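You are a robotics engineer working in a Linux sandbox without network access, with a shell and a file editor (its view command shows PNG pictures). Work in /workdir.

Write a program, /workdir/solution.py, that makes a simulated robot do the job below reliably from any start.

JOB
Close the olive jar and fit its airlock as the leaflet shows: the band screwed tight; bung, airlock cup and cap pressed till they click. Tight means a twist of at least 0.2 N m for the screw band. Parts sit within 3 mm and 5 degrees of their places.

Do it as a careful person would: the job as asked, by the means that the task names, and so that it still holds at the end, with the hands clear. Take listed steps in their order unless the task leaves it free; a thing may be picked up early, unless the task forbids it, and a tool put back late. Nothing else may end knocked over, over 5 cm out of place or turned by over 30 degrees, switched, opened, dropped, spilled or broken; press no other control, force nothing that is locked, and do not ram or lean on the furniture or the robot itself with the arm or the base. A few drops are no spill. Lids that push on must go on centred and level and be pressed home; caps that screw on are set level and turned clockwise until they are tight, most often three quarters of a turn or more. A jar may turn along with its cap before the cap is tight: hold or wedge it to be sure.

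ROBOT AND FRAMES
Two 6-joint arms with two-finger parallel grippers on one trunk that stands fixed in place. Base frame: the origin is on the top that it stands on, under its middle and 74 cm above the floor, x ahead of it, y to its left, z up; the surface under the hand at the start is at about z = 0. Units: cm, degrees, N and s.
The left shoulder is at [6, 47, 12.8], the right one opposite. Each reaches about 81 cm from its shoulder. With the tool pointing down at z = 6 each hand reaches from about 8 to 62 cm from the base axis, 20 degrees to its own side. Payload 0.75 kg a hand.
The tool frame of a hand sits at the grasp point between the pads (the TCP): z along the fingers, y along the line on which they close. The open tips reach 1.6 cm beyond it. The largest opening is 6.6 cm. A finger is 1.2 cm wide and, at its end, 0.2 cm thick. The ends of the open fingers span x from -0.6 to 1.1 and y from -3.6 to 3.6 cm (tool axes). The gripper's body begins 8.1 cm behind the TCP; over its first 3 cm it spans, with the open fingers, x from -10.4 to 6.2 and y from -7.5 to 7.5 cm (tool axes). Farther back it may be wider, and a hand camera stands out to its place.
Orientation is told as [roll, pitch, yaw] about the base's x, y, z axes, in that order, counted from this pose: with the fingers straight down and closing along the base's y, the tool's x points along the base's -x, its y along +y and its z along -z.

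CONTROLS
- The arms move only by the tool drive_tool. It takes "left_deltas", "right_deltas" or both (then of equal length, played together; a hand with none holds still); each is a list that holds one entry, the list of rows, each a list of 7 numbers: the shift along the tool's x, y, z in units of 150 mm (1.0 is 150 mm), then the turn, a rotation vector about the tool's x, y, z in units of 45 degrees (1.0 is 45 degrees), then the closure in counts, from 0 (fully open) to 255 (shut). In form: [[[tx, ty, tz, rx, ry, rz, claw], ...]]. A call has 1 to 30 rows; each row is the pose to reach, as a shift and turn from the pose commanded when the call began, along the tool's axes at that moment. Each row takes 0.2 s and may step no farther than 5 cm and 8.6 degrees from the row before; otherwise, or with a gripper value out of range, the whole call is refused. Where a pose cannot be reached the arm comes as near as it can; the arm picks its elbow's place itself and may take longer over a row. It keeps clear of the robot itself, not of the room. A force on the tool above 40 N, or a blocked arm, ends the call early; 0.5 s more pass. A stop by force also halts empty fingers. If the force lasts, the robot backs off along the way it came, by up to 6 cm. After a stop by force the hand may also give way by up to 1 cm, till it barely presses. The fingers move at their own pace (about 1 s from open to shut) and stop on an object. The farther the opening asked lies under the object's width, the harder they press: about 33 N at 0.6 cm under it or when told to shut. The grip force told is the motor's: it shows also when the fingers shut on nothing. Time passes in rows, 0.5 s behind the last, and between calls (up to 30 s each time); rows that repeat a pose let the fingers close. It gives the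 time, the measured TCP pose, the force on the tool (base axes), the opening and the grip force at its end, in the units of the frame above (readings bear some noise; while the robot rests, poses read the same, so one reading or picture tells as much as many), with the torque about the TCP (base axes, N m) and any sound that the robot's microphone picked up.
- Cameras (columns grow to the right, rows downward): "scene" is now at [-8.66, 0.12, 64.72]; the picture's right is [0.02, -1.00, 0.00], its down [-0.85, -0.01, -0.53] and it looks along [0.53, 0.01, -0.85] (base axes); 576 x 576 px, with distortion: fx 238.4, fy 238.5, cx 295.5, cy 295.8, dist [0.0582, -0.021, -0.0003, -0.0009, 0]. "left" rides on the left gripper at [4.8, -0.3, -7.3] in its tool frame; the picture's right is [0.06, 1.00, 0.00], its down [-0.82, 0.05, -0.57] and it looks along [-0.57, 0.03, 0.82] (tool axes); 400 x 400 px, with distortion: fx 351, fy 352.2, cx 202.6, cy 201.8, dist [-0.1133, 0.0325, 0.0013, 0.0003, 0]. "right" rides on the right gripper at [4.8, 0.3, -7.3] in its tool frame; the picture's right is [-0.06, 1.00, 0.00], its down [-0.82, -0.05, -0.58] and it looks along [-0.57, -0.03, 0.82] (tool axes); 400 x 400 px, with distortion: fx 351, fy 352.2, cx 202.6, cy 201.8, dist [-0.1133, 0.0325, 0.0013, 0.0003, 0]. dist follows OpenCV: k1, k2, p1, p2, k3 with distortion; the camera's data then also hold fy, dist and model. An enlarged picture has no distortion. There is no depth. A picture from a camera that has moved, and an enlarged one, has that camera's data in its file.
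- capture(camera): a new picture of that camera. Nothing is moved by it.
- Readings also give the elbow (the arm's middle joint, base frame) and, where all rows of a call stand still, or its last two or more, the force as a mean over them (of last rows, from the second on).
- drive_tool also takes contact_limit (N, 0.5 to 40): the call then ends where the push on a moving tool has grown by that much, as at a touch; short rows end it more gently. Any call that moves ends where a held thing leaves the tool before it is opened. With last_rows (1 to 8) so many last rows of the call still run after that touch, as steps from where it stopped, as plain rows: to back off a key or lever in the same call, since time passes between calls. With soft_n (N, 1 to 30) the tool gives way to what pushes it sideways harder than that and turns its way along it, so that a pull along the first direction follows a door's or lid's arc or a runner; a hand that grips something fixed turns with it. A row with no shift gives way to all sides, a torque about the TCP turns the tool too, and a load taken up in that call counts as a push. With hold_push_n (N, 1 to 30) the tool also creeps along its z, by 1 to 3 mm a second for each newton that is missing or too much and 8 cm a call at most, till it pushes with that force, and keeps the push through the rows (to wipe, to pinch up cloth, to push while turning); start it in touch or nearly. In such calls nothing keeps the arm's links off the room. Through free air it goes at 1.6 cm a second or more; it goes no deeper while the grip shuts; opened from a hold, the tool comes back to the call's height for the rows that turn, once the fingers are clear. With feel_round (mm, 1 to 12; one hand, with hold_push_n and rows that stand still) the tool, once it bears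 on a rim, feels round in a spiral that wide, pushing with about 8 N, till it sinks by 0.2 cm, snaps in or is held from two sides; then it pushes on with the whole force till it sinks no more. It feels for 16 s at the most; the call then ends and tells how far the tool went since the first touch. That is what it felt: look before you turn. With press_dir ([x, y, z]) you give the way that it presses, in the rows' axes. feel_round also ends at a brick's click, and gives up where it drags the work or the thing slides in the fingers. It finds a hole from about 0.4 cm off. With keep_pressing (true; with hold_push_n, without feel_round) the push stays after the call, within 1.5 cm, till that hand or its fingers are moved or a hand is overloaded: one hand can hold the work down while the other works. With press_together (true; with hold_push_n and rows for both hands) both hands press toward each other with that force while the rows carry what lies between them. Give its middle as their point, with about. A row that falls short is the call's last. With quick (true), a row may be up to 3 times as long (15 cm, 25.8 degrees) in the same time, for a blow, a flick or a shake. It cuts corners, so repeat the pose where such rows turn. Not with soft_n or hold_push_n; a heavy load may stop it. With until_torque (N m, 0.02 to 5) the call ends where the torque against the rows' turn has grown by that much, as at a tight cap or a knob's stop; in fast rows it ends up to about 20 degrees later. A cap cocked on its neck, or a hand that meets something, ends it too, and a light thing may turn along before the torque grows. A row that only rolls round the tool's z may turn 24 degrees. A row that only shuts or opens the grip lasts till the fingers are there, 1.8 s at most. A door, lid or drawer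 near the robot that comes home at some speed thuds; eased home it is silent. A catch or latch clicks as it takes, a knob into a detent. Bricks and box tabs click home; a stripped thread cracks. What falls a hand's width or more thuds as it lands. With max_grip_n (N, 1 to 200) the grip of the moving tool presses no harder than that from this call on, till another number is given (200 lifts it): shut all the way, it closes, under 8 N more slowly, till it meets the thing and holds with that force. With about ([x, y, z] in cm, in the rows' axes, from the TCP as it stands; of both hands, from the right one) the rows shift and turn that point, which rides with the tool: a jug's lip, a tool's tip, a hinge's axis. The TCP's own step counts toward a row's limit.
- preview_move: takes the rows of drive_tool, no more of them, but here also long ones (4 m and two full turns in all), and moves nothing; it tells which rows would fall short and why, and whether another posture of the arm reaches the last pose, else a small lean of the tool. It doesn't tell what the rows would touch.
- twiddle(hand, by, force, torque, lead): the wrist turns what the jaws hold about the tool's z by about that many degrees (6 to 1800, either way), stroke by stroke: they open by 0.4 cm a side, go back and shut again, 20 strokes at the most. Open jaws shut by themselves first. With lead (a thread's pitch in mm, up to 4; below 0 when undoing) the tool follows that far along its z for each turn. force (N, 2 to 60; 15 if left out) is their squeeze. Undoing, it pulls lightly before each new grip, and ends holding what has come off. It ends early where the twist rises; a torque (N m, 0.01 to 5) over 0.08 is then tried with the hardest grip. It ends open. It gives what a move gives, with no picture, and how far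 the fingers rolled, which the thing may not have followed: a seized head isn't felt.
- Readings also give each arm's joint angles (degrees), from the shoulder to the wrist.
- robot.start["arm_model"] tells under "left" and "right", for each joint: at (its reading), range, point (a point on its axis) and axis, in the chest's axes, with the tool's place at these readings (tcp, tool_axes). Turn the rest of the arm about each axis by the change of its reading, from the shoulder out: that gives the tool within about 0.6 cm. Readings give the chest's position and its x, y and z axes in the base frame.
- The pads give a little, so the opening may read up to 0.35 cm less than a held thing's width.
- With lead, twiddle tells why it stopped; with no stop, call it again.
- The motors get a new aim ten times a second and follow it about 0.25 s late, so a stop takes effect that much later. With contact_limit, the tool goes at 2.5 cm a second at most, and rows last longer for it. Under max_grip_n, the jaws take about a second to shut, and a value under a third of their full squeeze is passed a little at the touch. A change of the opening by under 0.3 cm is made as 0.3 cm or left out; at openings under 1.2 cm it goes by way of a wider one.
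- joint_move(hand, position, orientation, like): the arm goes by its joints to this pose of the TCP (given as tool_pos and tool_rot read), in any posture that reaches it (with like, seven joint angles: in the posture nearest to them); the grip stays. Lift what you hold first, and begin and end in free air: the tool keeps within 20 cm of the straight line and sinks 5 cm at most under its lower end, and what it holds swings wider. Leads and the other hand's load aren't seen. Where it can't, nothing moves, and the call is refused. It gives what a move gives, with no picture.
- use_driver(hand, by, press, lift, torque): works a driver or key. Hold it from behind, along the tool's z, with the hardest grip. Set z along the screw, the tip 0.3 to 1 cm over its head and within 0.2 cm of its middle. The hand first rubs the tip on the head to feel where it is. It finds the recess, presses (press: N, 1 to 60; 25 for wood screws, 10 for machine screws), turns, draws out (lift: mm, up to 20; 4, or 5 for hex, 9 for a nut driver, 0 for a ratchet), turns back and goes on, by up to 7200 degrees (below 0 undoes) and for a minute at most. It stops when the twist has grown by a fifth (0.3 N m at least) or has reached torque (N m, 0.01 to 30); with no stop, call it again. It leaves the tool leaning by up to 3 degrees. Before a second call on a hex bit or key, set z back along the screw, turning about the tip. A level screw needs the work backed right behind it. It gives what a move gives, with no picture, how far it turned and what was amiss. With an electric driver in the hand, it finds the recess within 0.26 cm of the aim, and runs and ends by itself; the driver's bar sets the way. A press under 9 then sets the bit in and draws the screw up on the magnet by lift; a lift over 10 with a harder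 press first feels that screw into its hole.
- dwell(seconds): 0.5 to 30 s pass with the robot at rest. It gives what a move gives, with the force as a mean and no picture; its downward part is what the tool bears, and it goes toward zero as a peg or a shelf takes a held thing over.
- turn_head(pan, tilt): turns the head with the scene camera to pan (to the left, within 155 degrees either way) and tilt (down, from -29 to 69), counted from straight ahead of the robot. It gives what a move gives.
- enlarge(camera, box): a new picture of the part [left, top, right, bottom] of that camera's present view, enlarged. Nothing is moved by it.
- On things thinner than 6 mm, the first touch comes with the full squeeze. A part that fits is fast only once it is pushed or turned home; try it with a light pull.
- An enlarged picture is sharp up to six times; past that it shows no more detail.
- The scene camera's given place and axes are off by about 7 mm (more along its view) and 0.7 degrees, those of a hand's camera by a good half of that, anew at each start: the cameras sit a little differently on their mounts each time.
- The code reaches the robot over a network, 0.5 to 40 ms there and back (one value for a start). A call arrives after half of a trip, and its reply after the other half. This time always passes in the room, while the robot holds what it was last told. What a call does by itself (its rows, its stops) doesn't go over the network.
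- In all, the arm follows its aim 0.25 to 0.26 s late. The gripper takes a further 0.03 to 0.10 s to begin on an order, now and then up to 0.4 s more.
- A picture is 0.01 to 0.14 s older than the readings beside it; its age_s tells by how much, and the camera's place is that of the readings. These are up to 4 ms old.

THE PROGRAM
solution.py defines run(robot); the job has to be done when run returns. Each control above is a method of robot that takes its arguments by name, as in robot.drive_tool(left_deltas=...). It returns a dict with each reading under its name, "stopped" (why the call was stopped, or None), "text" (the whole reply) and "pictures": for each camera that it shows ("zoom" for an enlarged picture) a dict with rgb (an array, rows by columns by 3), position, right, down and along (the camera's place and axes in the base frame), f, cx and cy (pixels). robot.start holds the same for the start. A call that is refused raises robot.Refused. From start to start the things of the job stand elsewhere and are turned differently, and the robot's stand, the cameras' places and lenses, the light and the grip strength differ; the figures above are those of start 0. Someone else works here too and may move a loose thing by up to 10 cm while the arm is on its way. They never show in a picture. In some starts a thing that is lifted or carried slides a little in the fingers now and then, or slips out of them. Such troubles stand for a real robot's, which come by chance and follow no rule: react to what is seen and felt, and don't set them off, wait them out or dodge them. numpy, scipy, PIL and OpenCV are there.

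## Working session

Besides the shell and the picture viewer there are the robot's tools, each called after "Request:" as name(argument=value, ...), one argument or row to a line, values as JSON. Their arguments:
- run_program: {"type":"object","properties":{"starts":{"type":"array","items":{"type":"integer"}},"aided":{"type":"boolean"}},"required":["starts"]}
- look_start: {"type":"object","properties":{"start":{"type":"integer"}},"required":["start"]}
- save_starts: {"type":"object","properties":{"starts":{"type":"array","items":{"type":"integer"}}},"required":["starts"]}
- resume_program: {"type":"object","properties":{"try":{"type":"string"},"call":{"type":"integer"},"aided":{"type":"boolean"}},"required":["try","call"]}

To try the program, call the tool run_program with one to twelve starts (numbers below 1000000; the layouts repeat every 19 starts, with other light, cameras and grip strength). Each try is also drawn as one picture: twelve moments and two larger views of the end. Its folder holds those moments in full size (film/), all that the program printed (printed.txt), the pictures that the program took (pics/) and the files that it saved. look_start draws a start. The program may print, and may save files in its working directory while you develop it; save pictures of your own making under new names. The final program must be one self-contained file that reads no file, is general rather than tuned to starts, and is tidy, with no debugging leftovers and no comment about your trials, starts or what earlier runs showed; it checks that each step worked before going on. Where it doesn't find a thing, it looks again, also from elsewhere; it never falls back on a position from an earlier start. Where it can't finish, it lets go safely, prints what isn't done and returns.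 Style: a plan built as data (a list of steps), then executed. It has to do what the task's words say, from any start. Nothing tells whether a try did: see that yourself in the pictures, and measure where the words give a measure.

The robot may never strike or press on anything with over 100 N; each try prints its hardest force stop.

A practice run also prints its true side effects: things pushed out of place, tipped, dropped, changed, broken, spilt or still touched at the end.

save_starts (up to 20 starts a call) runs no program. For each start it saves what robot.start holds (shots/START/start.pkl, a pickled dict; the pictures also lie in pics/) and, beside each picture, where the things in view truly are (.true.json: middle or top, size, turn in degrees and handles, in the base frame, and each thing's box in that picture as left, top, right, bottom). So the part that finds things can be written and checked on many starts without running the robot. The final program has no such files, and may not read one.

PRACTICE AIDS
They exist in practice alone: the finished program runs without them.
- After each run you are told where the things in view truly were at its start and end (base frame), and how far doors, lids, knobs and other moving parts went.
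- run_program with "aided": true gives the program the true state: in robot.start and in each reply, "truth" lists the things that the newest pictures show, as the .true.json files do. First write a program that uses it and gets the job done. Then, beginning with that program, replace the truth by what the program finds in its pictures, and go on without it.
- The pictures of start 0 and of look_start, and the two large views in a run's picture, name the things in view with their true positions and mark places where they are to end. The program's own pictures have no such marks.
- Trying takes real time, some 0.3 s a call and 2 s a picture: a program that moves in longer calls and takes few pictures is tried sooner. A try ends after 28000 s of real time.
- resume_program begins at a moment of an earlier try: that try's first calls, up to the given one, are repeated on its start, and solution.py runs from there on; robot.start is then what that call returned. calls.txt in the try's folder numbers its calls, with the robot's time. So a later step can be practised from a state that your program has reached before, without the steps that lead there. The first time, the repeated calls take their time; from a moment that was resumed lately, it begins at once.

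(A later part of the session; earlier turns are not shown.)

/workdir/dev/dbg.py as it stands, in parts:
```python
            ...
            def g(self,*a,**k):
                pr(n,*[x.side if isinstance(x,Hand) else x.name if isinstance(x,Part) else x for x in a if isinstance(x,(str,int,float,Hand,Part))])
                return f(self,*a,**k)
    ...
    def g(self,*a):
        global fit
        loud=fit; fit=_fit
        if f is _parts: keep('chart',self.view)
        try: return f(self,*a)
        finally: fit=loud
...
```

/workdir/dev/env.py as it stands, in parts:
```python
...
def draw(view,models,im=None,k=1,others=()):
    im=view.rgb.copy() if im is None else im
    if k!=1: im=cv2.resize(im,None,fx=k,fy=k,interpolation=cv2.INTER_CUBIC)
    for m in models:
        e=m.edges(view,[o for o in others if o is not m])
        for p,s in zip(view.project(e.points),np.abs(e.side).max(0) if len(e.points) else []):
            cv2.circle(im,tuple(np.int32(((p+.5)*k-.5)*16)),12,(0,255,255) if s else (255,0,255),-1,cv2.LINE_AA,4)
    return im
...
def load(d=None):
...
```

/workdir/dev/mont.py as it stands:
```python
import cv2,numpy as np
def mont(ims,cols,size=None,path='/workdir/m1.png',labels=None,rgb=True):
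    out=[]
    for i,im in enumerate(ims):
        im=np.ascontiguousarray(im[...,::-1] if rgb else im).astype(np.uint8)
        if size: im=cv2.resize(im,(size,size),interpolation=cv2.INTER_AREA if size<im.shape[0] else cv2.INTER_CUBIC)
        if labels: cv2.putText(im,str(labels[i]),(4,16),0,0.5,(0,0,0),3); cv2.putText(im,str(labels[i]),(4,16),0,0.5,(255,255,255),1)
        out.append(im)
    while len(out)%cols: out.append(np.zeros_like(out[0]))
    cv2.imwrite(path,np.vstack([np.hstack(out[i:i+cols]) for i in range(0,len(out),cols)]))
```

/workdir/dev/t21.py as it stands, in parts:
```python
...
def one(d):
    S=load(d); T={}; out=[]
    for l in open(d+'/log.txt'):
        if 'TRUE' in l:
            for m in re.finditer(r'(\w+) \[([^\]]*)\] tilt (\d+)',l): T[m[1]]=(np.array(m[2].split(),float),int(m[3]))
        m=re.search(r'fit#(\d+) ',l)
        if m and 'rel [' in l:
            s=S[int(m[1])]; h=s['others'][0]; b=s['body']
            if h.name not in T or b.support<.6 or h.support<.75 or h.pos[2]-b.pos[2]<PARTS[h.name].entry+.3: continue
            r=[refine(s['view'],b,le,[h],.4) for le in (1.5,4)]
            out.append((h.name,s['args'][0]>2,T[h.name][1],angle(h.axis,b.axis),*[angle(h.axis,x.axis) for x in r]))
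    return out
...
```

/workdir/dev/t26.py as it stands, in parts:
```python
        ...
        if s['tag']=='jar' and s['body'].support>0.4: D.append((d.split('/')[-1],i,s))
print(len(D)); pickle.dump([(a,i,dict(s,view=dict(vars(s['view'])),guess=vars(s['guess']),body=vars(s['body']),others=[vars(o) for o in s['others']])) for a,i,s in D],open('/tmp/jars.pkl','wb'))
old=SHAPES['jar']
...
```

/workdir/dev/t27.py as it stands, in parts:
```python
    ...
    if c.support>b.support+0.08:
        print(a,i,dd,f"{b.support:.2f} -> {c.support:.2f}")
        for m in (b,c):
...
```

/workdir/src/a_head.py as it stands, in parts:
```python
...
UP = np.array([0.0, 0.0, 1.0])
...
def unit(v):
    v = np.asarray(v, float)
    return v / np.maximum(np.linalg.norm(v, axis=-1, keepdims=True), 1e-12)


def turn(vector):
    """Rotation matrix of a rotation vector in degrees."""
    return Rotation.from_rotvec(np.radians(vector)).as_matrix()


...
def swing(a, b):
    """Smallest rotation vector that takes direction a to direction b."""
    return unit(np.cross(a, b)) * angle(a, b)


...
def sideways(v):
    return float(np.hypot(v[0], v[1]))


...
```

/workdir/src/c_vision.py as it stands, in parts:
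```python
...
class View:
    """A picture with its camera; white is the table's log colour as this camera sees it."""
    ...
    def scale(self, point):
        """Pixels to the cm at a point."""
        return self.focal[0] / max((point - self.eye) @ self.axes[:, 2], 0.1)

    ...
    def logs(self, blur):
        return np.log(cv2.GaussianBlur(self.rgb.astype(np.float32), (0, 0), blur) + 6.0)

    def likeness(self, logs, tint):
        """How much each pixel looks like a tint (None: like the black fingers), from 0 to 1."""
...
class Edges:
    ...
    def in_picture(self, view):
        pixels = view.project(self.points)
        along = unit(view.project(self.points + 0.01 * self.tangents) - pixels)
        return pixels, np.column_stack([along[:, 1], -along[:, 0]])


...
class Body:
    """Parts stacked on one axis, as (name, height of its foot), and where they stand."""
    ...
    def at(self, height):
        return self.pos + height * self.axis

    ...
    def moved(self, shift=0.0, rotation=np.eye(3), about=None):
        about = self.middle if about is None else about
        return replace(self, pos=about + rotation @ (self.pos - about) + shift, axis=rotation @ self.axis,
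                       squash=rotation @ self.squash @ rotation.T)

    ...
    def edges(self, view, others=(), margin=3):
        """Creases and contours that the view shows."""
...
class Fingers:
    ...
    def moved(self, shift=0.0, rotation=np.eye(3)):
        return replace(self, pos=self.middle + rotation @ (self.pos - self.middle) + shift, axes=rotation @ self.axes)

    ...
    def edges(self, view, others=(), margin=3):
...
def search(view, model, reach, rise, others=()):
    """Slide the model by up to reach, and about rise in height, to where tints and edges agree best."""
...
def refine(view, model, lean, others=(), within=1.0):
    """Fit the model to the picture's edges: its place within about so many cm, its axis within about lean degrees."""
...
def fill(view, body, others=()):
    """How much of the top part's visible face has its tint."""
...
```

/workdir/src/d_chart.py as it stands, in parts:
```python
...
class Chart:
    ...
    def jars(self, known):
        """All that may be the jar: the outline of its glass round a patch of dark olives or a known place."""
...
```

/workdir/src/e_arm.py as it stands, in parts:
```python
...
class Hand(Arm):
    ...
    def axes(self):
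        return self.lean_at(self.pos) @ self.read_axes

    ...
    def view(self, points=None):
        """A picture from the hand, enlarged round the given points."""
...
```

View /workdir/m1.png

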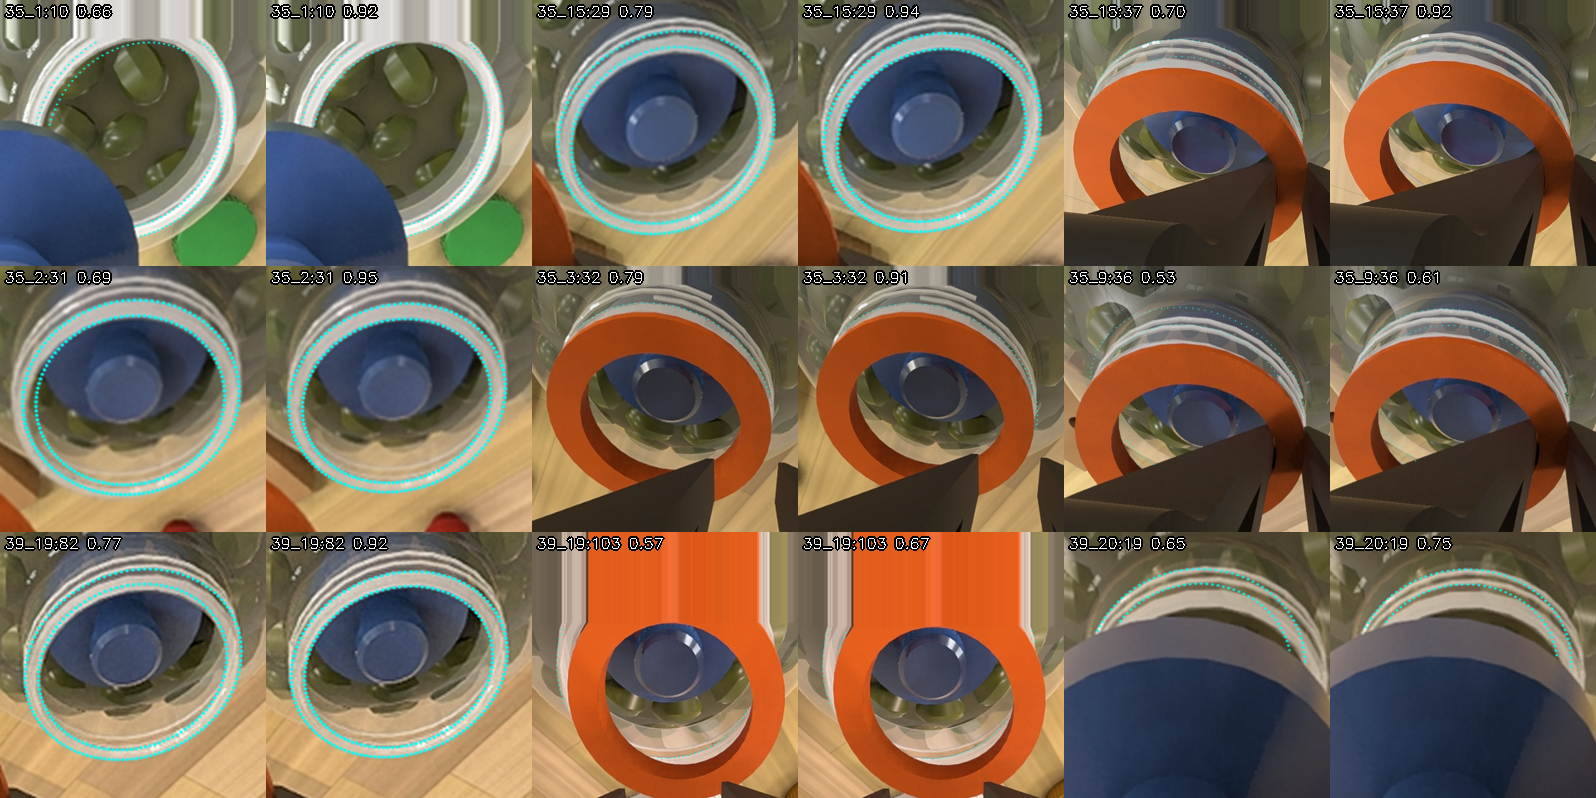

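```bash
cd /workdir/dev && cat > t28.py <<'EOF'
from env import *
import pickle,re
D=pickle.load(open('/tmp/jars.pkl','rb'))
TR={}
def tr(a):
    if a not in TR:
        T={}
        for l in open(f'/workdir/runs/{a}/log.txt'):
            if 'TRUE' in l:
                n=int(l[1:].split()[0])
                for m in re.finditer(r'(\w+) \[([^\]]*)\] tilt',l): T[n,m[1]]=np.array(m[2].split(),float)
        TR[a]=T
    return TR[a]
R=[]
for a,i,s in D:
    v=View.__new__(View); v.__dict__.update(s['view']); b=Body(**s['body']); g=Body(**s['guess']); O=[Body(**o) for o in s['others']]
    if not O: continue
    t=tr(a).get((s['n'],O[0].name))
    if t is None or sideways(t)>1.5: continue
    reach,rise,lean=s['args']; ray=unit(b.middle-v.eye)
    base=replace(b,axis=g.axis,pos=b.middle-16.495*g.axis)
    c=b
    if b.support<0.8:
        c=max((refine(v,base.moved(k*ray+j*v.axes[:,1]),lean,O,min(reach/2,1.)) for k in(-.4,.4) for j in(-.2,.2)),key=lambda m:m.support)
        if c.support<b.support+.08: c=b
    def err(m):
        rel=O[0].middle-m.at(16.5); return rel+16.5*UP-t
    R.append((sideways(err(b)),sideways(err(c)),O[0].name,t[2]))
    if c is not b or R[-1][0]>.25: print(a,i,O[0].name,t,err(b),err(c),f"{b.support:.2f} -> {c.support:.2f}")
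for n in('weight','seal'):
    E=np.array([r[:2] for r in R if r[2]==n]); print(n,len(E),E.mean(0),(E>.2).mean(0))
EOF
python3 t28.py
```

```text
035_start1 36 seal [-0.2  0.  16.7] [ 0.3  -0.21  0.15] [ 0.3  -0.21  0.15] 0.75 -> 0.75
035_start1 42 seal [-0.1  0.  16.4] [ 0.29 -0.19  0.19] [ 0.29 -0.19  0.19] 0.82 -> 0.82
035_start1 46 seal [-0.1  0.  16.4] [ 0.17 -0.03 -0.39] [ 0.62 -0.2  -1.6 ] 0.44 -> 0.56
035_start13 22 weight [-0.1  0.1 14.5] [ 0.1  -0.1  -0.09] [-0.13  0.12  0.32] 0.55 -> 0.63
035_start13 41 seal [-0.1  0.1 16.3] [ 0.26 -0.18  0.45] [ 0.26 -0.18  0.45] 0.85 -> 0.85
035_start15 31 seal [-0.2  0.7 18.3] [ 0.05 -0.39  0.14] [ 0.05 -0.39  0.14] 0.83 -> 0.83
035_start15 33 seal [ 0.   0.5 17.4] [-0.02 -0.41  0.24] [-0.02 -0.41  0.24] 0.77 -> 0.77
035_start15 35 seal [ 0.1  0.4 17.1] [-0.05 -0.35  0.29] [-0.05 -0.35  0.29] 0.80 -> 0.80
035_start15 37 seal [ 0.1  0.3 17. ] [-0.   -0.3   0.38] [-0.   -0.3   0.38] 0.70 -> 0.70
035_start15 54 seal [ 0.1  0.1 16.5] [-0.04 -0.27  0.04] [-0.04 -0.27  0.04] 0.40 -> 0.40
035_start18 23 weight [ 0.   0.  14.7] [ 0.12 -0.24 -0.14] [ 0.12 -0.24 -0.14] 0.53 -> 0.53
035_start18 47 seal [ 0.1  0.1 16.5] [ 0.04 -0.32  0.24] [ 0.04 -0.32  0.24] 0.74 -> 0.74
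035_start2 45 seal [-0.1  0.1 16.3] [ 0.18 -0.22  0.38] [ 0.18 -0.22  0.38] 0.69 -> 0.69
035_start3 32 seal [ 0.   0.  16.7] [-0.01 -0.   -0.01] [ 0.01 -0.18 -0.47] 0.79 -> 0.88
035_start4 31 seal [ 0.1  0.1 16.7] [-0.03 -0.31  0.4 ] [-0.03 -0.31  0.4 ] 0.70 -> 0.70
035_start8 39 seal [ 0.   0.  16.5] [ 0.08 -0.28  0.45] [ 0.08 -0.28  0.45] 0.76 -> 0.76
035_start8 42 seal [ 0.   0.  16.3] [ 0.15 -0.23  0.51] [ 0.15 -0.23  0.51] 0.80 -> 0.80
035_start9 36 seal [-0.1  0.  16.6] [ 0.34 -0.18  0.71] [ 0.15 -0.11  0.39] 0.53 -> 0.92
039_start19 16 weight [-0.1  0.  14.5] [ 0.19  0.18 -0.22] [ 0.19  0.18 -0.22] 0.79 -> 0.79
039_start19 84 seal [-0.3  0.7 18.6] [ 0.16 -0.45 -0.04] [ 0.05 -0.12 -0.03] 0.67 -> 0.82
039_start19 86 seal [ 0.   0.6 17.4] [ 0.01 -0.46  0.19] [ 0.01 -0.46  0.19] 0.84 -> 0.84
039_start19 88 seal [ 0.   0.5 17.3] [ 0.03 -0.46  0.22] [ 0.03 -0.46  0.22] 0.83 -> 0.83
039_start19 90 seal [ 0.   0.5 17. ] [ 0.06 -0.52  0.14] [ 0.06 -0.52  0.14] 0.73 -> 0.73
039_start19 95 seal [ 0.   0.3 16.8] [ 0.05 -0.33  0.12] [ 0.05 -0.33  0.12] 0.73 -> 0.73
039_start20 21 weight [ 0.1 -0.5 17.6] [-0.16  0.57  2.4 ] [0.09 0.27 2.25] 0.46 -> 0.56
039_start22 30 seal [ 0.   0.  16.5] [ 0.05 -0.05  0.01] [ 0.08 -0.24  0.31] 0.68 -> 0.80
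039_start25 12 weight [-0.5  0.5 19.6] [ 0.25 -0.43  0.12] [ 0.16 -0.27 -0.24] 0.66 -> 0.88
039_start25 14 weight [-0.2  0.5 18.2] [ 0.11 -0.4   0.16] [ 0.06 -0.26 -0.05] 0.66 -> 0.82
039_start25 16 weight [-0.2  0.3 18.1] [ 0.16 -0.36  0.22] [ 0.06 -0.16 -0.07] 0.66 -> 0.81
039_start25 57 seal [ 0.   0.1 16.3] [ 0.02 -0.3   0.4 ] [ 0.02 -0.3   0.4 ] 0.88 -> 0.88
039_start26 38 seal [ 0.   0.1 16.5] [ 0.16 -0.45  0.36] [ 0.16 -0.45  0.36] 0.77 -> 0.77
039_start28 35 seal [ 0.  -0.1 16.5] [ 0.14 -0.13  0.34] [ 0.08 -0.07  1.05] 0.47 -> 0.80
039_start28 38 seal [ 0.  -0.1 16.3] [-0.3  -0.36  0.33] [-0.3  -0.36  0.33] 0.40 -> 0.40
039_start28 41 seal [ 0.  -0.1 16.3] [ 0.12 -0.24  0.49] [ 0.12 -0.24  0.49] 0.72 -> 0.72
039_start29 13 weight [ 0.   0.8 19.5] [ 0.   -0.39  0.39] [-0.05 -0.19 -0.09] 0.68 -> 0.92
039_start29 15 weight [ 0.2  0.4 17.8] [-0.01 -0.36  0.47] [-0.05 -0.11  0.07] 0.65 -> 0.82
039_start29 17 weight [ 0.   0.3 17.9] [ 0.01 -0.39  0.47] [-0.04 -0.14  0.04] 0.63 -> 0.83
039_start32 37 seal [ 0.   0.1 16.5] [ 0.01 -0.09  0.  ] [ 0.14 -0.41 -0.04] 0.66 -> 0.84
039_start33 33 seal [ 0.   0.1 16.6] [ 0.02 -0.3   0.44] [ 0.02 -0.3   0.44] 0.78 -> 0.78
039_start33 37 seal [ 0.   0.1 16.3] [ 0.08 -0.28  0.29] [ 0.08 -0.28  0.29] 0.52 -> 0.52
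039_start35 15 weight [-0.1  0.2 14.5] [ 0.09 -0.26 -0.16] [ 0.09 -0.26 -0.16] 0.77 -> 0.77
039_start36 39 seal [ 0.   0.  16.3] [ 0.04 -0.29  0.47] [ 0.04 -0.29  0.47] 0.69 -> 0.69
weight 100 [0.13 0.12] [0.14 0.1 ]
seal 114 [0.16 0.16] [0.25 0.25]
```

```bash
cd /workdir/dev && cat > t29.py <<'EOF'
from env import *
import pickle,re
exec(open('t28.py').read().split('R=[]')[0].split('import pickle,re')[1])
def sided(view,body,O,w=0.08):
    e=body.edges(view,O); 
    if len(e.points)<10: return 0.
    px,n=e.in_picture(view); logs=view.logs(1.0); k=w*view.scale(body.middle); tot=0
    for tint,side in zip(e.tints,e.side):
        L=view.likeness(logs,tint)
        f=lambda p: map_coordinates(L,(p[:,1],p[:,0]),order=1,mode='nearest')
        tot=tot+side*(f(px+k*n)-f(px-k*n))
    return tot.sum()/max(np.abs(e.side).max(0).sum(),1)
ims=[];lab=[]
for a,i,s in D:
    if (a,i) not in [('035_start15',31),('039_start19',84),('039_start19',86),('039_start25',12),('039_start29',13),('039_start20',19),('035_start15',33)]: continue
    v=View.__new__(View); v.__dict__.update(s['view']); b=Body(**s['body']); g=Body(**s['guess']); O=[Body(**o) for o in s['others']]
    t=tr(a).get((s['n'],O[0].name)); reach,rise,lean=s['args']
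    def err(m): return O[0].middle-m.at(16.5)+16.5*UP-t
    sr=search(v,g,reach,rise,O); true=g.moved(err(g))
    print(a,i,s['args'],'guess',err(g),'search',err(sr))
    for nm,m in(('g',g),('s',sr),('t',true)):
        c=refine(v,m,lean,O,min(reach/2,1)); print('   ',nm,err(c),f'{c.support:.2f} fill {fill(v,c,O):.2f} sided {sided(v,c,O):.2f}')
    ims.append(draw(v,[b],k=2,others=O)); lab.append(f'{a}:{i}')
mont(ims,4,400,labels=lab)
EOF
python3 t29.py
```

```text
035_start15 31 (1.0, 0.6, 1.5) guess [ 0.31 -0.71 -0.08] search [ 0.02 -0.51 -0.23]
    g [ 0.29 -0.67 -0.12] 0.58 fill 0.54 sided 0.12
    s [ 0.05 -0.39  0.14] 0.83 fill 0.79 sided 0.26
    t [-0.01 -0.14 -0.05] 0.82 fill 0.93 sided 0.40
035_start15 33 (0.4, 0.24, 0.1) guess [-0.02 -0.47  0.15] search [-0.   -0.58 -0.  ]
    g [-0.02 -0.41  0.24] 0.77 fill 0.76 sided 0.49
    s [-0.02 -0.41  0.24] 0.77 fill 0.76 sided 0.49
    t [0. 0. 0.] 0.00 fill 0.00 sided 0.00
039_start19 84 (1.0, 0.6, 1.5) guess [ 0.31 -0.63 -0.12] search [ 0.16 -0.56 -0.21]
    g [ 0.26 -0.57 -0.05] 0.67 fill 0.83 sided 0.32
    s [ 0.16 -0.45 -0.04] 0.67 fill 0.90 sided 0.49
    t [ 0.05 -0.12 -0.03] 0.82 fill 0.97 sided 0.57
039_start19 86 (0.4, 0.24, 0.1) guess [-0.03 -0.6  -0.1 ] search [ 0.01 -0.65 -0.04]
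    g [ 0.01 -0.46  0.19] 0.84 fill 0.81 sided 0.60
    s [ 0.01 -0.46  0.19] 0.84 fill 0.81 sided 0.60
    t [ 0.01 -0.02 -0.04] 0.60 fill 0.84 sided 0.38
039_start20 19 (3.0, 1.0, 1.5) guess [-1.38 -2.43  1.04] search [0.05 0.48 1.58]
    g [-1.34 -2.43  1.14] 0.17 fill 0.12 sided -0.01
    s [-0.22  0.78  2.39] 0.65 fill 0.85 sided 0.26
    t [ 0.23 -0.22 -0.38] 0.96 fill 0.94 sided 0.71
039_start25 12 (1.0, 0.6, 1.5) guess [ 0.59 -0.62 -0.25] search [ 0.3  -0.44 -0.04]
    g [ 0.58 -0.66 -0.71] 0.58 fill 0.55 sided 0.16
    s [ 0.25 -0.43  0.12] 0.66 fill 0.91 sided 0.50
    t [-0.28  0.14  0.84] 0.44 fill 0.48 sided 0.08
039_start29 13 (1.0, 0.6, 1.5) guess [-0.12 -0.75 -0.01] search [ 0.01 -0.54  0.25]
    g [-0.05 -0.7  -0.24] 0.51 fill 0.77 sided 0.25
    s [ 0.   -0.39  0.39] 0.68 fill 0.90 sided 0.21
    t [-0.05 -0.19 -0.09] 0.92 fill 0.99 sided 0.58
```

View /workdir/m1.png

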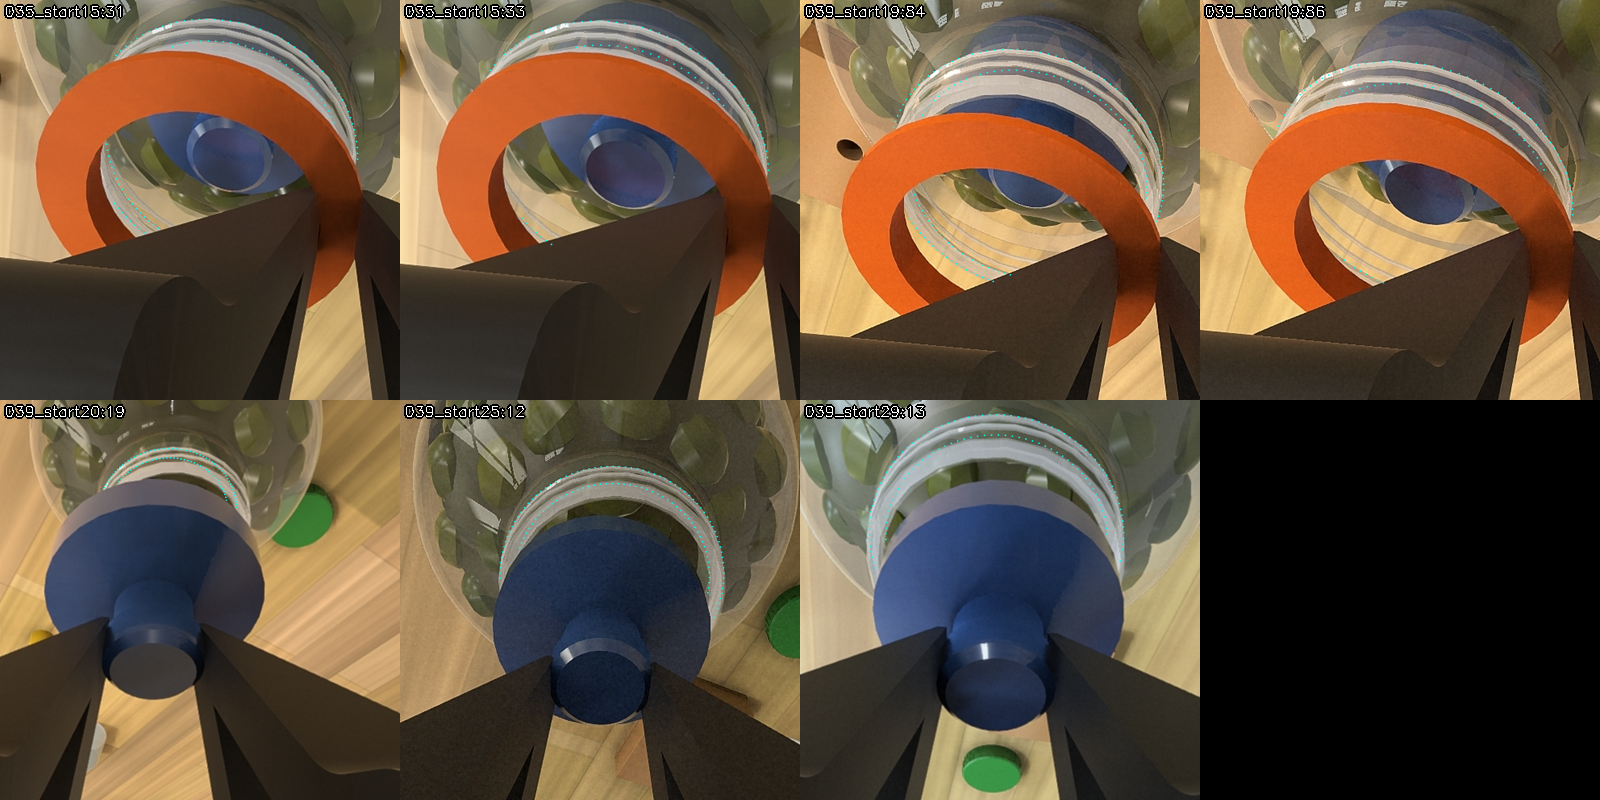

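```bash
cd /workdir/dev && cat > t30.py <<'EOF'
from env import *
import pickle,re
exec(open('t28.py').read().split('R=[]')[0].split('import pickle,re')[1])
ims=[];lab=[];R=[]
for a,i,s in D:
    reach,rise,lean=s['args']
    if reach<1 or lean<1: continue
    v=View.__new__(View); v.__dict__.update(s['view']); b=Body(**s['body']); g=Body(**s['guess']); O=[Body(**o) for o in s['others']]
    if not O: continue
    t=tr(a).get((s['n'],O[0].name))
    def err(m): return O[0].middle-m.at(16.5)+16.5*UP-t if t is not None else np.zeros(3)
    ray=unit(b.middle-v.eye); up=unit(UP-ray*ray[2]); base=b.moved(0.,turn(swing(b.axis,g.axis)))
    C=[b]+[refine(v,base.moved(u*up+k*ray),lean,O,.5) for u in(.2,.45) for k in(-.4,.3)]
    sc=[m.support+fill(v,m,O)+.05*(m is b) for m in C]; c=C[int(np.argmax(sc))]
    if reach==1: R.append((sideways(err(b)),sideways(err(c))))
    if c is not b or (reach==1 and R[-1][0]>.22): print(a,i,reach,O[0].name,err(b),err(c),f"{b.support:.2f} -> {c.support:.2f}",np.array(sc))
R=np.array(R); print(len(R),R.mean(0),(R>.22).mean(0))
EOF
python3 t30.py
```

```text
035_start15 29 3.0 seal [ 0.16 -0.46 -0.09] [ 0.08 -0.38 -0.02] 0.79 -> 0.94 [1.81 1.93 1.94 0.87 0.84]
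035_start15 31 1.0 seal [ 0.05 -0.39  0.14] [-0.04 -0.08  0.14] 0.83 -> 0.82 [1.67 1.46 1.74 1.73 0.89]
035_start2 10 3.0 weight [-0.09 -0.19  0.27] [-0.15 -0.04 -0.22] 0.71 -> 0.83 [1.75 1.82 1.81 0.89 1.29]
039_start19 82 3.0 seal [ 0.05 -0.38 -0.3 ] [-0.05 -0.29 -0.23] 0.77 -> 0.93 [1.81 1.92 1.92 1.23 0.98]
039_start19 84 1.0 seal [ 0.16 -0.45 -0.04] [ 0.05 -0.12 -0.03] 0.67 -> 0.82 [1.63 1.58 1.8  1.63 1.8 ]
039_start20 19 3.0 weight [-0.22  0.78  2.39] [-0.05  0.13  0.46] 0.65 -> 0.87 [1.55 1.43 1.38 1.83 1.35]
039_start20 21 1.0 weight [-0.16  0.57  2.4 ] [-0.14  0.41  1.11] 0.46 -> 0.45 [1.14 1.12 0.98 1.24 0.98]
039_start25 10 3.0 weight [ 0.32 -0.34 -0.42] [ 0.08 -0.22 -0.11] 0.77 -> 0.92 [1.8  1.59 1.88 0.96 0.92]
039_start25 12 1.0 weight [ 0.25 -0.43  0.12] [ 0.16 -0.27 -0.24] 0.66 -> 0.88 [1.62 1.6  1.82 1.81 0.93]
039_start29 13 1.0 weight [ 0.   -0.39  0.39] [-0.05 -0.19 -0.1 ] 0.68 -> 0.92 [1.64 1.59 1.9  1.91 1.9 ]
51 [0.12 0.1 ] [0.1  0.04]
```

```bash
cd /workdir/runs && ctx(){ for n in $(grep -n "$2" $1/log.txt | cut -d: -f1); do sed -n "$((n-$3)),$((n+$4))p" $1/log.txt | cut -c1-200; echo ...; done; }; echo "== 22"; ctx 039_start22 "TROUBLE" 14 3; echo "== 32"; ctx 039_start32 "TROUBLE the band" 24 22 | head -75
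```

```text
== 22
[296 584] TEXT heard: snap
[296 584] bear 1.44 8.0 went [-0.03 -0.01 -1.3 ] F [2.2, 5.8, 11.5]
[299 589] put cup
[299 589] way_to_relay cup
[299 589] take right cup
[301 594]    TRUE bung [ 0.   0.  18.4] tilt 0
[301 594]   fit#145 cup moved [0.79 0.55 0.11] turn [-0.01 -0.95 -6.11] at [  4.53 -14.81   1.85] sup 0.95 fill 0.96 
[301 594]   fit#146 cup moved [-0. -0.  0.] turn [-0.   -0.   -0.01] at [  4.53 -14.81   1.85] sup 0.95 fill 0.96 
[301 594]   fit#147 cup moved [-0. -0.  0.] turn [-0.79 -6.93 -0.  ] at [  4.53 -14.81   1.85] sup 0.95 fill 0.96 
[301 594]   fit#148 cup moved [ 0.  0. -0.] turn [ 0.79  6.92 -0.01] at [  4.53 -14.81   1.84] sup 0.96 fill 0.96 
[301 594]   fit#149 cup moved [ 1.83 -0.21  0.05] turn [-0.14 -1.19 -0.01] at [ 13.34 -15.82   1.97] sup 0.79 fill 0.96 
[301 594]   fit#150 cup moved [ 1.82 -0.21  0.08] turn [ 0.47  4.05 -0.09] at [ 13.32 -15.82   2.11] sup 0.77 fill 0.95 
[301 594]   fit#151 cup moved [ 1.83 -0.21  0.05] turn [-0.93 -8.09 -0.01] at [ 13.34 -15.82   1.97] sup 0.80 fill 0.96 
[303 598]   fit#152 cup moved [-0.15 -0.65  0.11] turn [0.03 0.23 1.07] at [  4.21 -15.51   1.98] sup 0.11 fill 0.00 
[303 598] TROUBLE the cup is not where it was expected
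[303 598] start_afresh 8
[308 606]    TRUE lid [ 0.   0.  17.2] tilt 0
[310 606]    TRUE band [ 0.   0.  16.2] tilt 0 yaw -129.0
...
[311 606] put cup
[311 606] take right cup
[313 623]   fit#156 cup moved [ 1.03  1.06 -0.37] turn [ 0.03 -0.87 -6.2 ] at [  5.47 -19.41   1.38] sup 0.83 fill 0.97 
[313 623]   fit#157 cup moved [ 0.  0. -0.] turn [-0.   -0.01 -0.01] at [  5.47 -19.41   1.38] sup 0.83 fill 0.97 
[313 623]   fit#158 cup moved [-0.  0. -0.] turn [-0.54 -6.91 -0.01] at [  5.47 -19.41   1.38] sup 0.83 fill 0.97 
[313 623]   fit#159 cup moved [ 0. -0.  0.] turn [ 0.53  6.81 -0.01] at [  5.48 -19.41   1.37] sup 0.83 fill 0.97 
[313 623]   fit#160 cup moved [ 1.85 -0.15 -0.09] turn [-0.22 -2.74 -0.46] at [ 14.32 -20.13   1.45] sup 0.70 fill 0.91 
[313 623]   fit#161 cup moved [ 1.85 -0.15 -0.08] turn [ 0.36  3.93 -0.48] at [ 14.32 -20.13   1.48] sup 0.69 fill 0.91 
[313 623]   fit#162 cup moved [ 1.81 -0.09 -0.29] turn [-0.58 -7.53  0.1 ] at [ 14.28 -20.04   1.12] sup 0.65 fill 0.92 
[315 629]   fit#163 cup moved [-0.12 -0.17  0.12] turn [-0.03 -0.38 -0.33] at [  5.22 -19.55   1.57] sup 0.91 fill 0.97 
[317 631]   fit#164 cup moved [ 0.05 -0.08  0.  ] turn [-0.01 -0.13 -0.01] at [  5.24 -19.63   1.58] sup 0.94 fill 0.97 
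[319 634]   fit#165 cup moved [ 0.01  0.04 -0.02] turn [ 0.    0.01 -0.02] at [  5.24 -19.59   1.56] sup 0.92 fill 0.97 
[323 639]   fit#166 cup moved [ 0.03  0.02 -0.03] turn [-0.03 -0.32 -0.78] at [  4.98 -20.27   5.55] sup 0.88 fill 0.98 
[323 639] approach right cup
[323 639] TROUBLE the place of the cup is not to be seen
[323 639] start_afresh 8
[325 641] set_down right cup
[328 649] STOP stopped in row 8 (right hand): the force on the tool changed by as much as was asked; the commanded pose now lies on the row's line, as far along as the tool got
...
== 32
[110 202]    TRUE band [-0.2  0.2 19.3] tilt 1 yaw 126.0
[110 202]   fit#83 band moved [ 0.04 -0.01 -0.01] turn [ 0.13 -0.09  0.  ] at [40.92  5.25 18.41] sup 0.67 fill 0.85 
[110 202]   fit#84 band moved [ 0.04 -0.01 -0.01] turn [ 0.14 -0.1   0.  ] at [40.92  5.25 18.41] sup 0.67 fill 0.85 
[110 202]   fit#85 band moved [ 0.04 -0.01 -0.04] turn [ 7.37 10.24  0.01] at [40.92  5.25 18.41] sup 0.68 fill 0.85 
[110 202]   fit#86 band moved [ 0.04 -0.01  0.01] turn [ -7.28 -10.64  -0.  ] at [40.92  5.25 18.41] sup 0.67 fill 0.85 
[110 202]   fit#87 band moved [-0.    0.02  0.07] turn [9.52 9.99 0.98] at [41.04  5.2  18.56] sup 0.69 fill 0.77 
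[110 202]   fit#88 band moved [ 0.05 -0.02  0.04] turn [-10.71  -7.97   2.07] at [40.72  5.29 18.45] sup 0.66 fill 0.80 
[110 202]   fit#89 band moved [-0.15  0.07  0.29] turn [ 0.16  0.41 -0.09] at [41.18  5.01 18.98] sup 0.43 fill 0.50 
[110 202]   fit#90 band moved [ 0.12 -0.07  0.13] turn [-1.41 -1.76  0.13] at [40.53  5.51 18.67] sup 0.38 fill 0.54 
[110 202]   fit#91 seal+lid moved [-0.02 -0.08  0.08] turn [ 0.09  0.08 -0.  ] at [40.88  5.27 -0.05] sup 0.93 fill 0.96 rel [0.01 0.01 0.  ]
[113 212]    TRUE band [-0.2  0.2 17.8] tilt 1 yaw 126.0
[113 212]   fit#92 band moved [ 0.01  0.01 -0.01] turn [ 0.17  0.07 -0.  ] at [40.9   5.3  16.94] sup 0.83 fill 0.87 
[113 212]   fit#93 seal+lid moved [-0.01  0.01  0.02] turn [-0.02 -0.01 -0.  ] at [40.9   5.24 -0.03] sup 0.96 fill 0.51 rel [-0.01  0.05  0.  ]
[114 214] bear 1.05 0.0 went [ 0.04 -0.14 -0.66] F [1.8, -2.5, 5.9]
[115 214]    TRUE weight [ 0.   0.  14.4] tilt 0; band [-0.2  0.1 17.1] tilt 6 yaw 127.0
[115 214]   fit#94 band moved [-0.05  0.01  0.03] turn [-2.35 -4.2  -0.02] at [40.97  5.13 16.32] sup 0.88 fill 0.80 rel [-1.34  0.74 -0.06]
[115 214]   fit#95 seal+lid moved [-0.03 -0.02  0.04] turn [-0.1  -0.05  0.  ] at [40.88  5.2   0.01] sup 0.94 fill 0.82 rel [ 0.1  -0.11  0.  ]
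[115 214] GAUGE band held [ 0.1  -0.1   1.04] slant 4.9 sup 0.88 w 5.76
[118 218] in_place band
[118 218] come_over band
[120 221]    TRUE band [-0.2  0.1 17.1] tilt 8 yaw 128.0
[120 221]   fit#96 band moved [-0.07 -0.03  1.02] turn [-4.61 -7.18  0.  ] at [40.95  5.14 16.27] sup 0.94 fill 0.73 rel [-2.08  1.41 -0.18]
[120 221]   fit#97 seal+lid moved [-0.02  0.    0.01] turn [-0.16 -0.06  0.  ] at [40.9   5.2  -0.02] sup 0.76 fill 0.87 rel [ 0.07 -0.11  0.  ]
[120 221] GAUGE band free [ 0.07 -0.11  1.02] slant 8.4 sup 0.94 w 6.59
[120 221] TROUBLE the band does not lie in its place
[120 221] start_afresh 4
[129 232] SURVEY jar[42.99  5.5 ]s0:0.62 float[ 36.92 -22.5 ]s0:0.98 bung[ 55.49 -20.82]s0:0.98 cap[ 16.77 -24.08]s0:0.93 cup[26.9  15.98]s90:0.92 fix 142
[129 232] put band
[129 232] in_place band
[129 232] come_over band
[131 246]   fit#101 seal+lid+band moved [ 0.49 -0.74  1.3 ] turn [-0.01 -0.    0.  ] at [41.39  4.51  1.27] sup 0.41 fill 0.78 
[131 246]   fit#102 seal+lid moved [ 1.75 -2.32 -0.67] turn [-0. -0.  0.] at [42.65  2.93 -0.7 ] sup 0.57 fill 0.82 
[134 252]   fit#103 seal+lid+band moved [0.18 0.26 0.17] turn [-0. -0.  0.] at [42.82  3.19 -0.54] sup 0.26 fill 0.59 
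[134 252]   fit#104 seal+lid moved [-0.47  1.11  0.41] turn [ 0.  0. -0.] at [42.18  4.04 -0.3 ] sup 0.57 fill 0.87 
[135 252]   fit#105 band moved [ 0.49 -0.4  -1.04] turn [-2.   -0.39  0.  ] at [42.68  3.61 13.93] sup 0.82 fill 0.30 rel [-0.59  0.93 -0.01]
[135 252]   fit#106 seal+lid moved [-0.44  0.56  0.69] turn [-0.33  0.24  0.  ] at [41.67  4.5   0.39] sup 0.84 fill 0.91 rel [ 0.95 -0.97  0.  ]
[135 252] GAUGE band free [ 0.33 -0.38  0.  ] slant 1.8 sup 0.00 w 6.59
[165 322] TROUBLE the band is nowhere to be seen
[165 322] start_afresh 4
[173 330] SURVEY jar[42.93  5.11]s0:0.87 bung[ 55.49 -20.82]s0:0.98 float[ 36.93 -22.5 ]s0:0.98 cap[ 16.77 -24.08]s0:0.93 cup[26.81 15.95]s90:0.91 fix 142
[173 330] put band
[173 330] in_place band
[173 330] come_over band
[175 343]   fit#123 seal+lid+band moved [-0.72  0.51  1.74] turn [-0. -0.  0.] at [41.46  4.55  1.44] sup 0.49 fill 0.78 
[175 343]   fit#124 seal+lid moved [ 0.4  -0.98 -0.62] turn [ 0. -0.  0.] at [42.58  3.07 -0.92] sup 0.58 fill 0.87 
[177 347]   fit#125 seal+lid+band moved [0.18 0.01 0.06] turn [-0.   -0.01  0.  ] at [41.64  4.56  1.5 ] sup 0.56 fill 0.86 
[177 347]   fit#126 seal+lid moved [ 0.21  0.05 -1.07] turn [-0.    0.01  0.  ] at [41.67  4.6   0.37] sup 0.71 fill 0.89 
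...
[114 214] bear 1.05 0.0 went [ 0.04 -0.14 -0.66] F [1.8, -2.5, 5.9]
[115 214]    TRUE weight [ 0.   0.  14.4] tilt 0; band [-0.2  0.1 17.1] tilt 6 yaw 127.0
[115 214]   fit#94 band moved [-0.05  0.01  0.03] turn [-2.35 -4.2  -0.02] at [40.97  5.13 16.32] sup 0.88 fill 0.80 rel [-1.34  0.74 -0.06]
[115 214]   fit#95 seal+lid moved [-0.03 -0.02  0.04] turn [-0.1  -0.05  0.  ] at [40.88  5.2   0.01] sup 0.94 fill 0.82 rel [ 0.1  -0.11  0.  ]
[115 214] GAUGE band held [ 0.1  -0.1   1.04] slant 4.9 sup 0.88 w 5.76
[118 218] in_place band
[118 218] come_over band
[120 221]    TRUE band [-0.2  0.1 17.1] tilt 8 yaw 128.0
[120 221]   fit#96 band moved [-0.07 -0.03  1.02] turn [-4.61 -7.18  0.  ] at [40.95  5.14 16.27] sup 0.94 fill 0.73 rel [-2.08  1.41 -0.18]
[120 221]   fit#97 seal+lid moved [-0.02  0.    0.01] turn [-0.16 -0.06  0.  ] at [40.9   5.2  -0.02] sup 0.76 fill 0.87 rel [ 0.07 -0.11  0.  ]
[120 221] GAUGE band free [ 0.07 -0.11  1.02] slant 8.4 sup 0.94 w 6.59
[120 221] TROUBLE the band does not lie in its place
[120 221] start_afresh 4
[129 232] SURVEY jar[42.99  5.5 ]s0:0.62 float[ 36.92 -22.5 ]s0:0.98 bung[ 55.49 -20.82]s0:0.98 cap[ 16.77 -24.08]s0:0.93 cup[26.9  15.98]s90:0.92 fix 142
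[129 232] put band
[129 232] in_place band
[129 232] come_over band
[131 246]   fit#101 seal+lid+band moved [ 0.49 -0.74  1.3 ] turn [-0.01 -0.    0.  ] at [41.39  4.51  1.27] sup 0.41 fill 0.78 
[131 246]   fit#102 seal+lid moved [ 1.75 -2.32 -0.67] turn [-0. -0.  0.] at [42.65  2.93 -0.7 ] sup 0.57 fill 0.82 
[134 252]   fit#103 seal+lid+band moved [0.18 0.26 0.17] turn [-0. -0.  0.] at [42.82  3.19 -0.54] sup 0.26 fill 0.59 
[134 252]   fit#104 seal+lid moved [-0.47  1.11  0.41] turn [ 0.  0. -0.] at [42.18  4.04 -0.3 ] sup 0.57 fill 0.87 
[135 252]   fit#105 band moved [ 0.49 -0.4  -1.04] turn [-2.   -0.39  0.  ] at [42.68  3.61 13.93] sup 0.82 fill 0.30 rel [-0.59  0.93 -0.01]
[135 252]   fit#106 seal+lid moved [-0.44  0.56  0.69] turn [-0.33  0.24  0.  ] at [41.67  4.5   0.39] sup 0.84 fill 0.91 rel [ 0.95 -0.97  0.  ]
[135 252] GAUGE band free [ 0.33 -0.38  0.  ] slant 1.8 sup 0.00 w 6.59
[165 322] TROUBLE the band is nowhere to be seen
[165 322] start_afresh 4
[173 330] SURVEY jar[42.93  5.11]s0:0.87 bung[ 55.49 -20.82]s0:0.98 float[ 36.93 -22.5 ]s0:0.98 cap[ 16.77 -24.08]s0:0.93 cup[26.81 15.95]s90:0.91 fix 142
```

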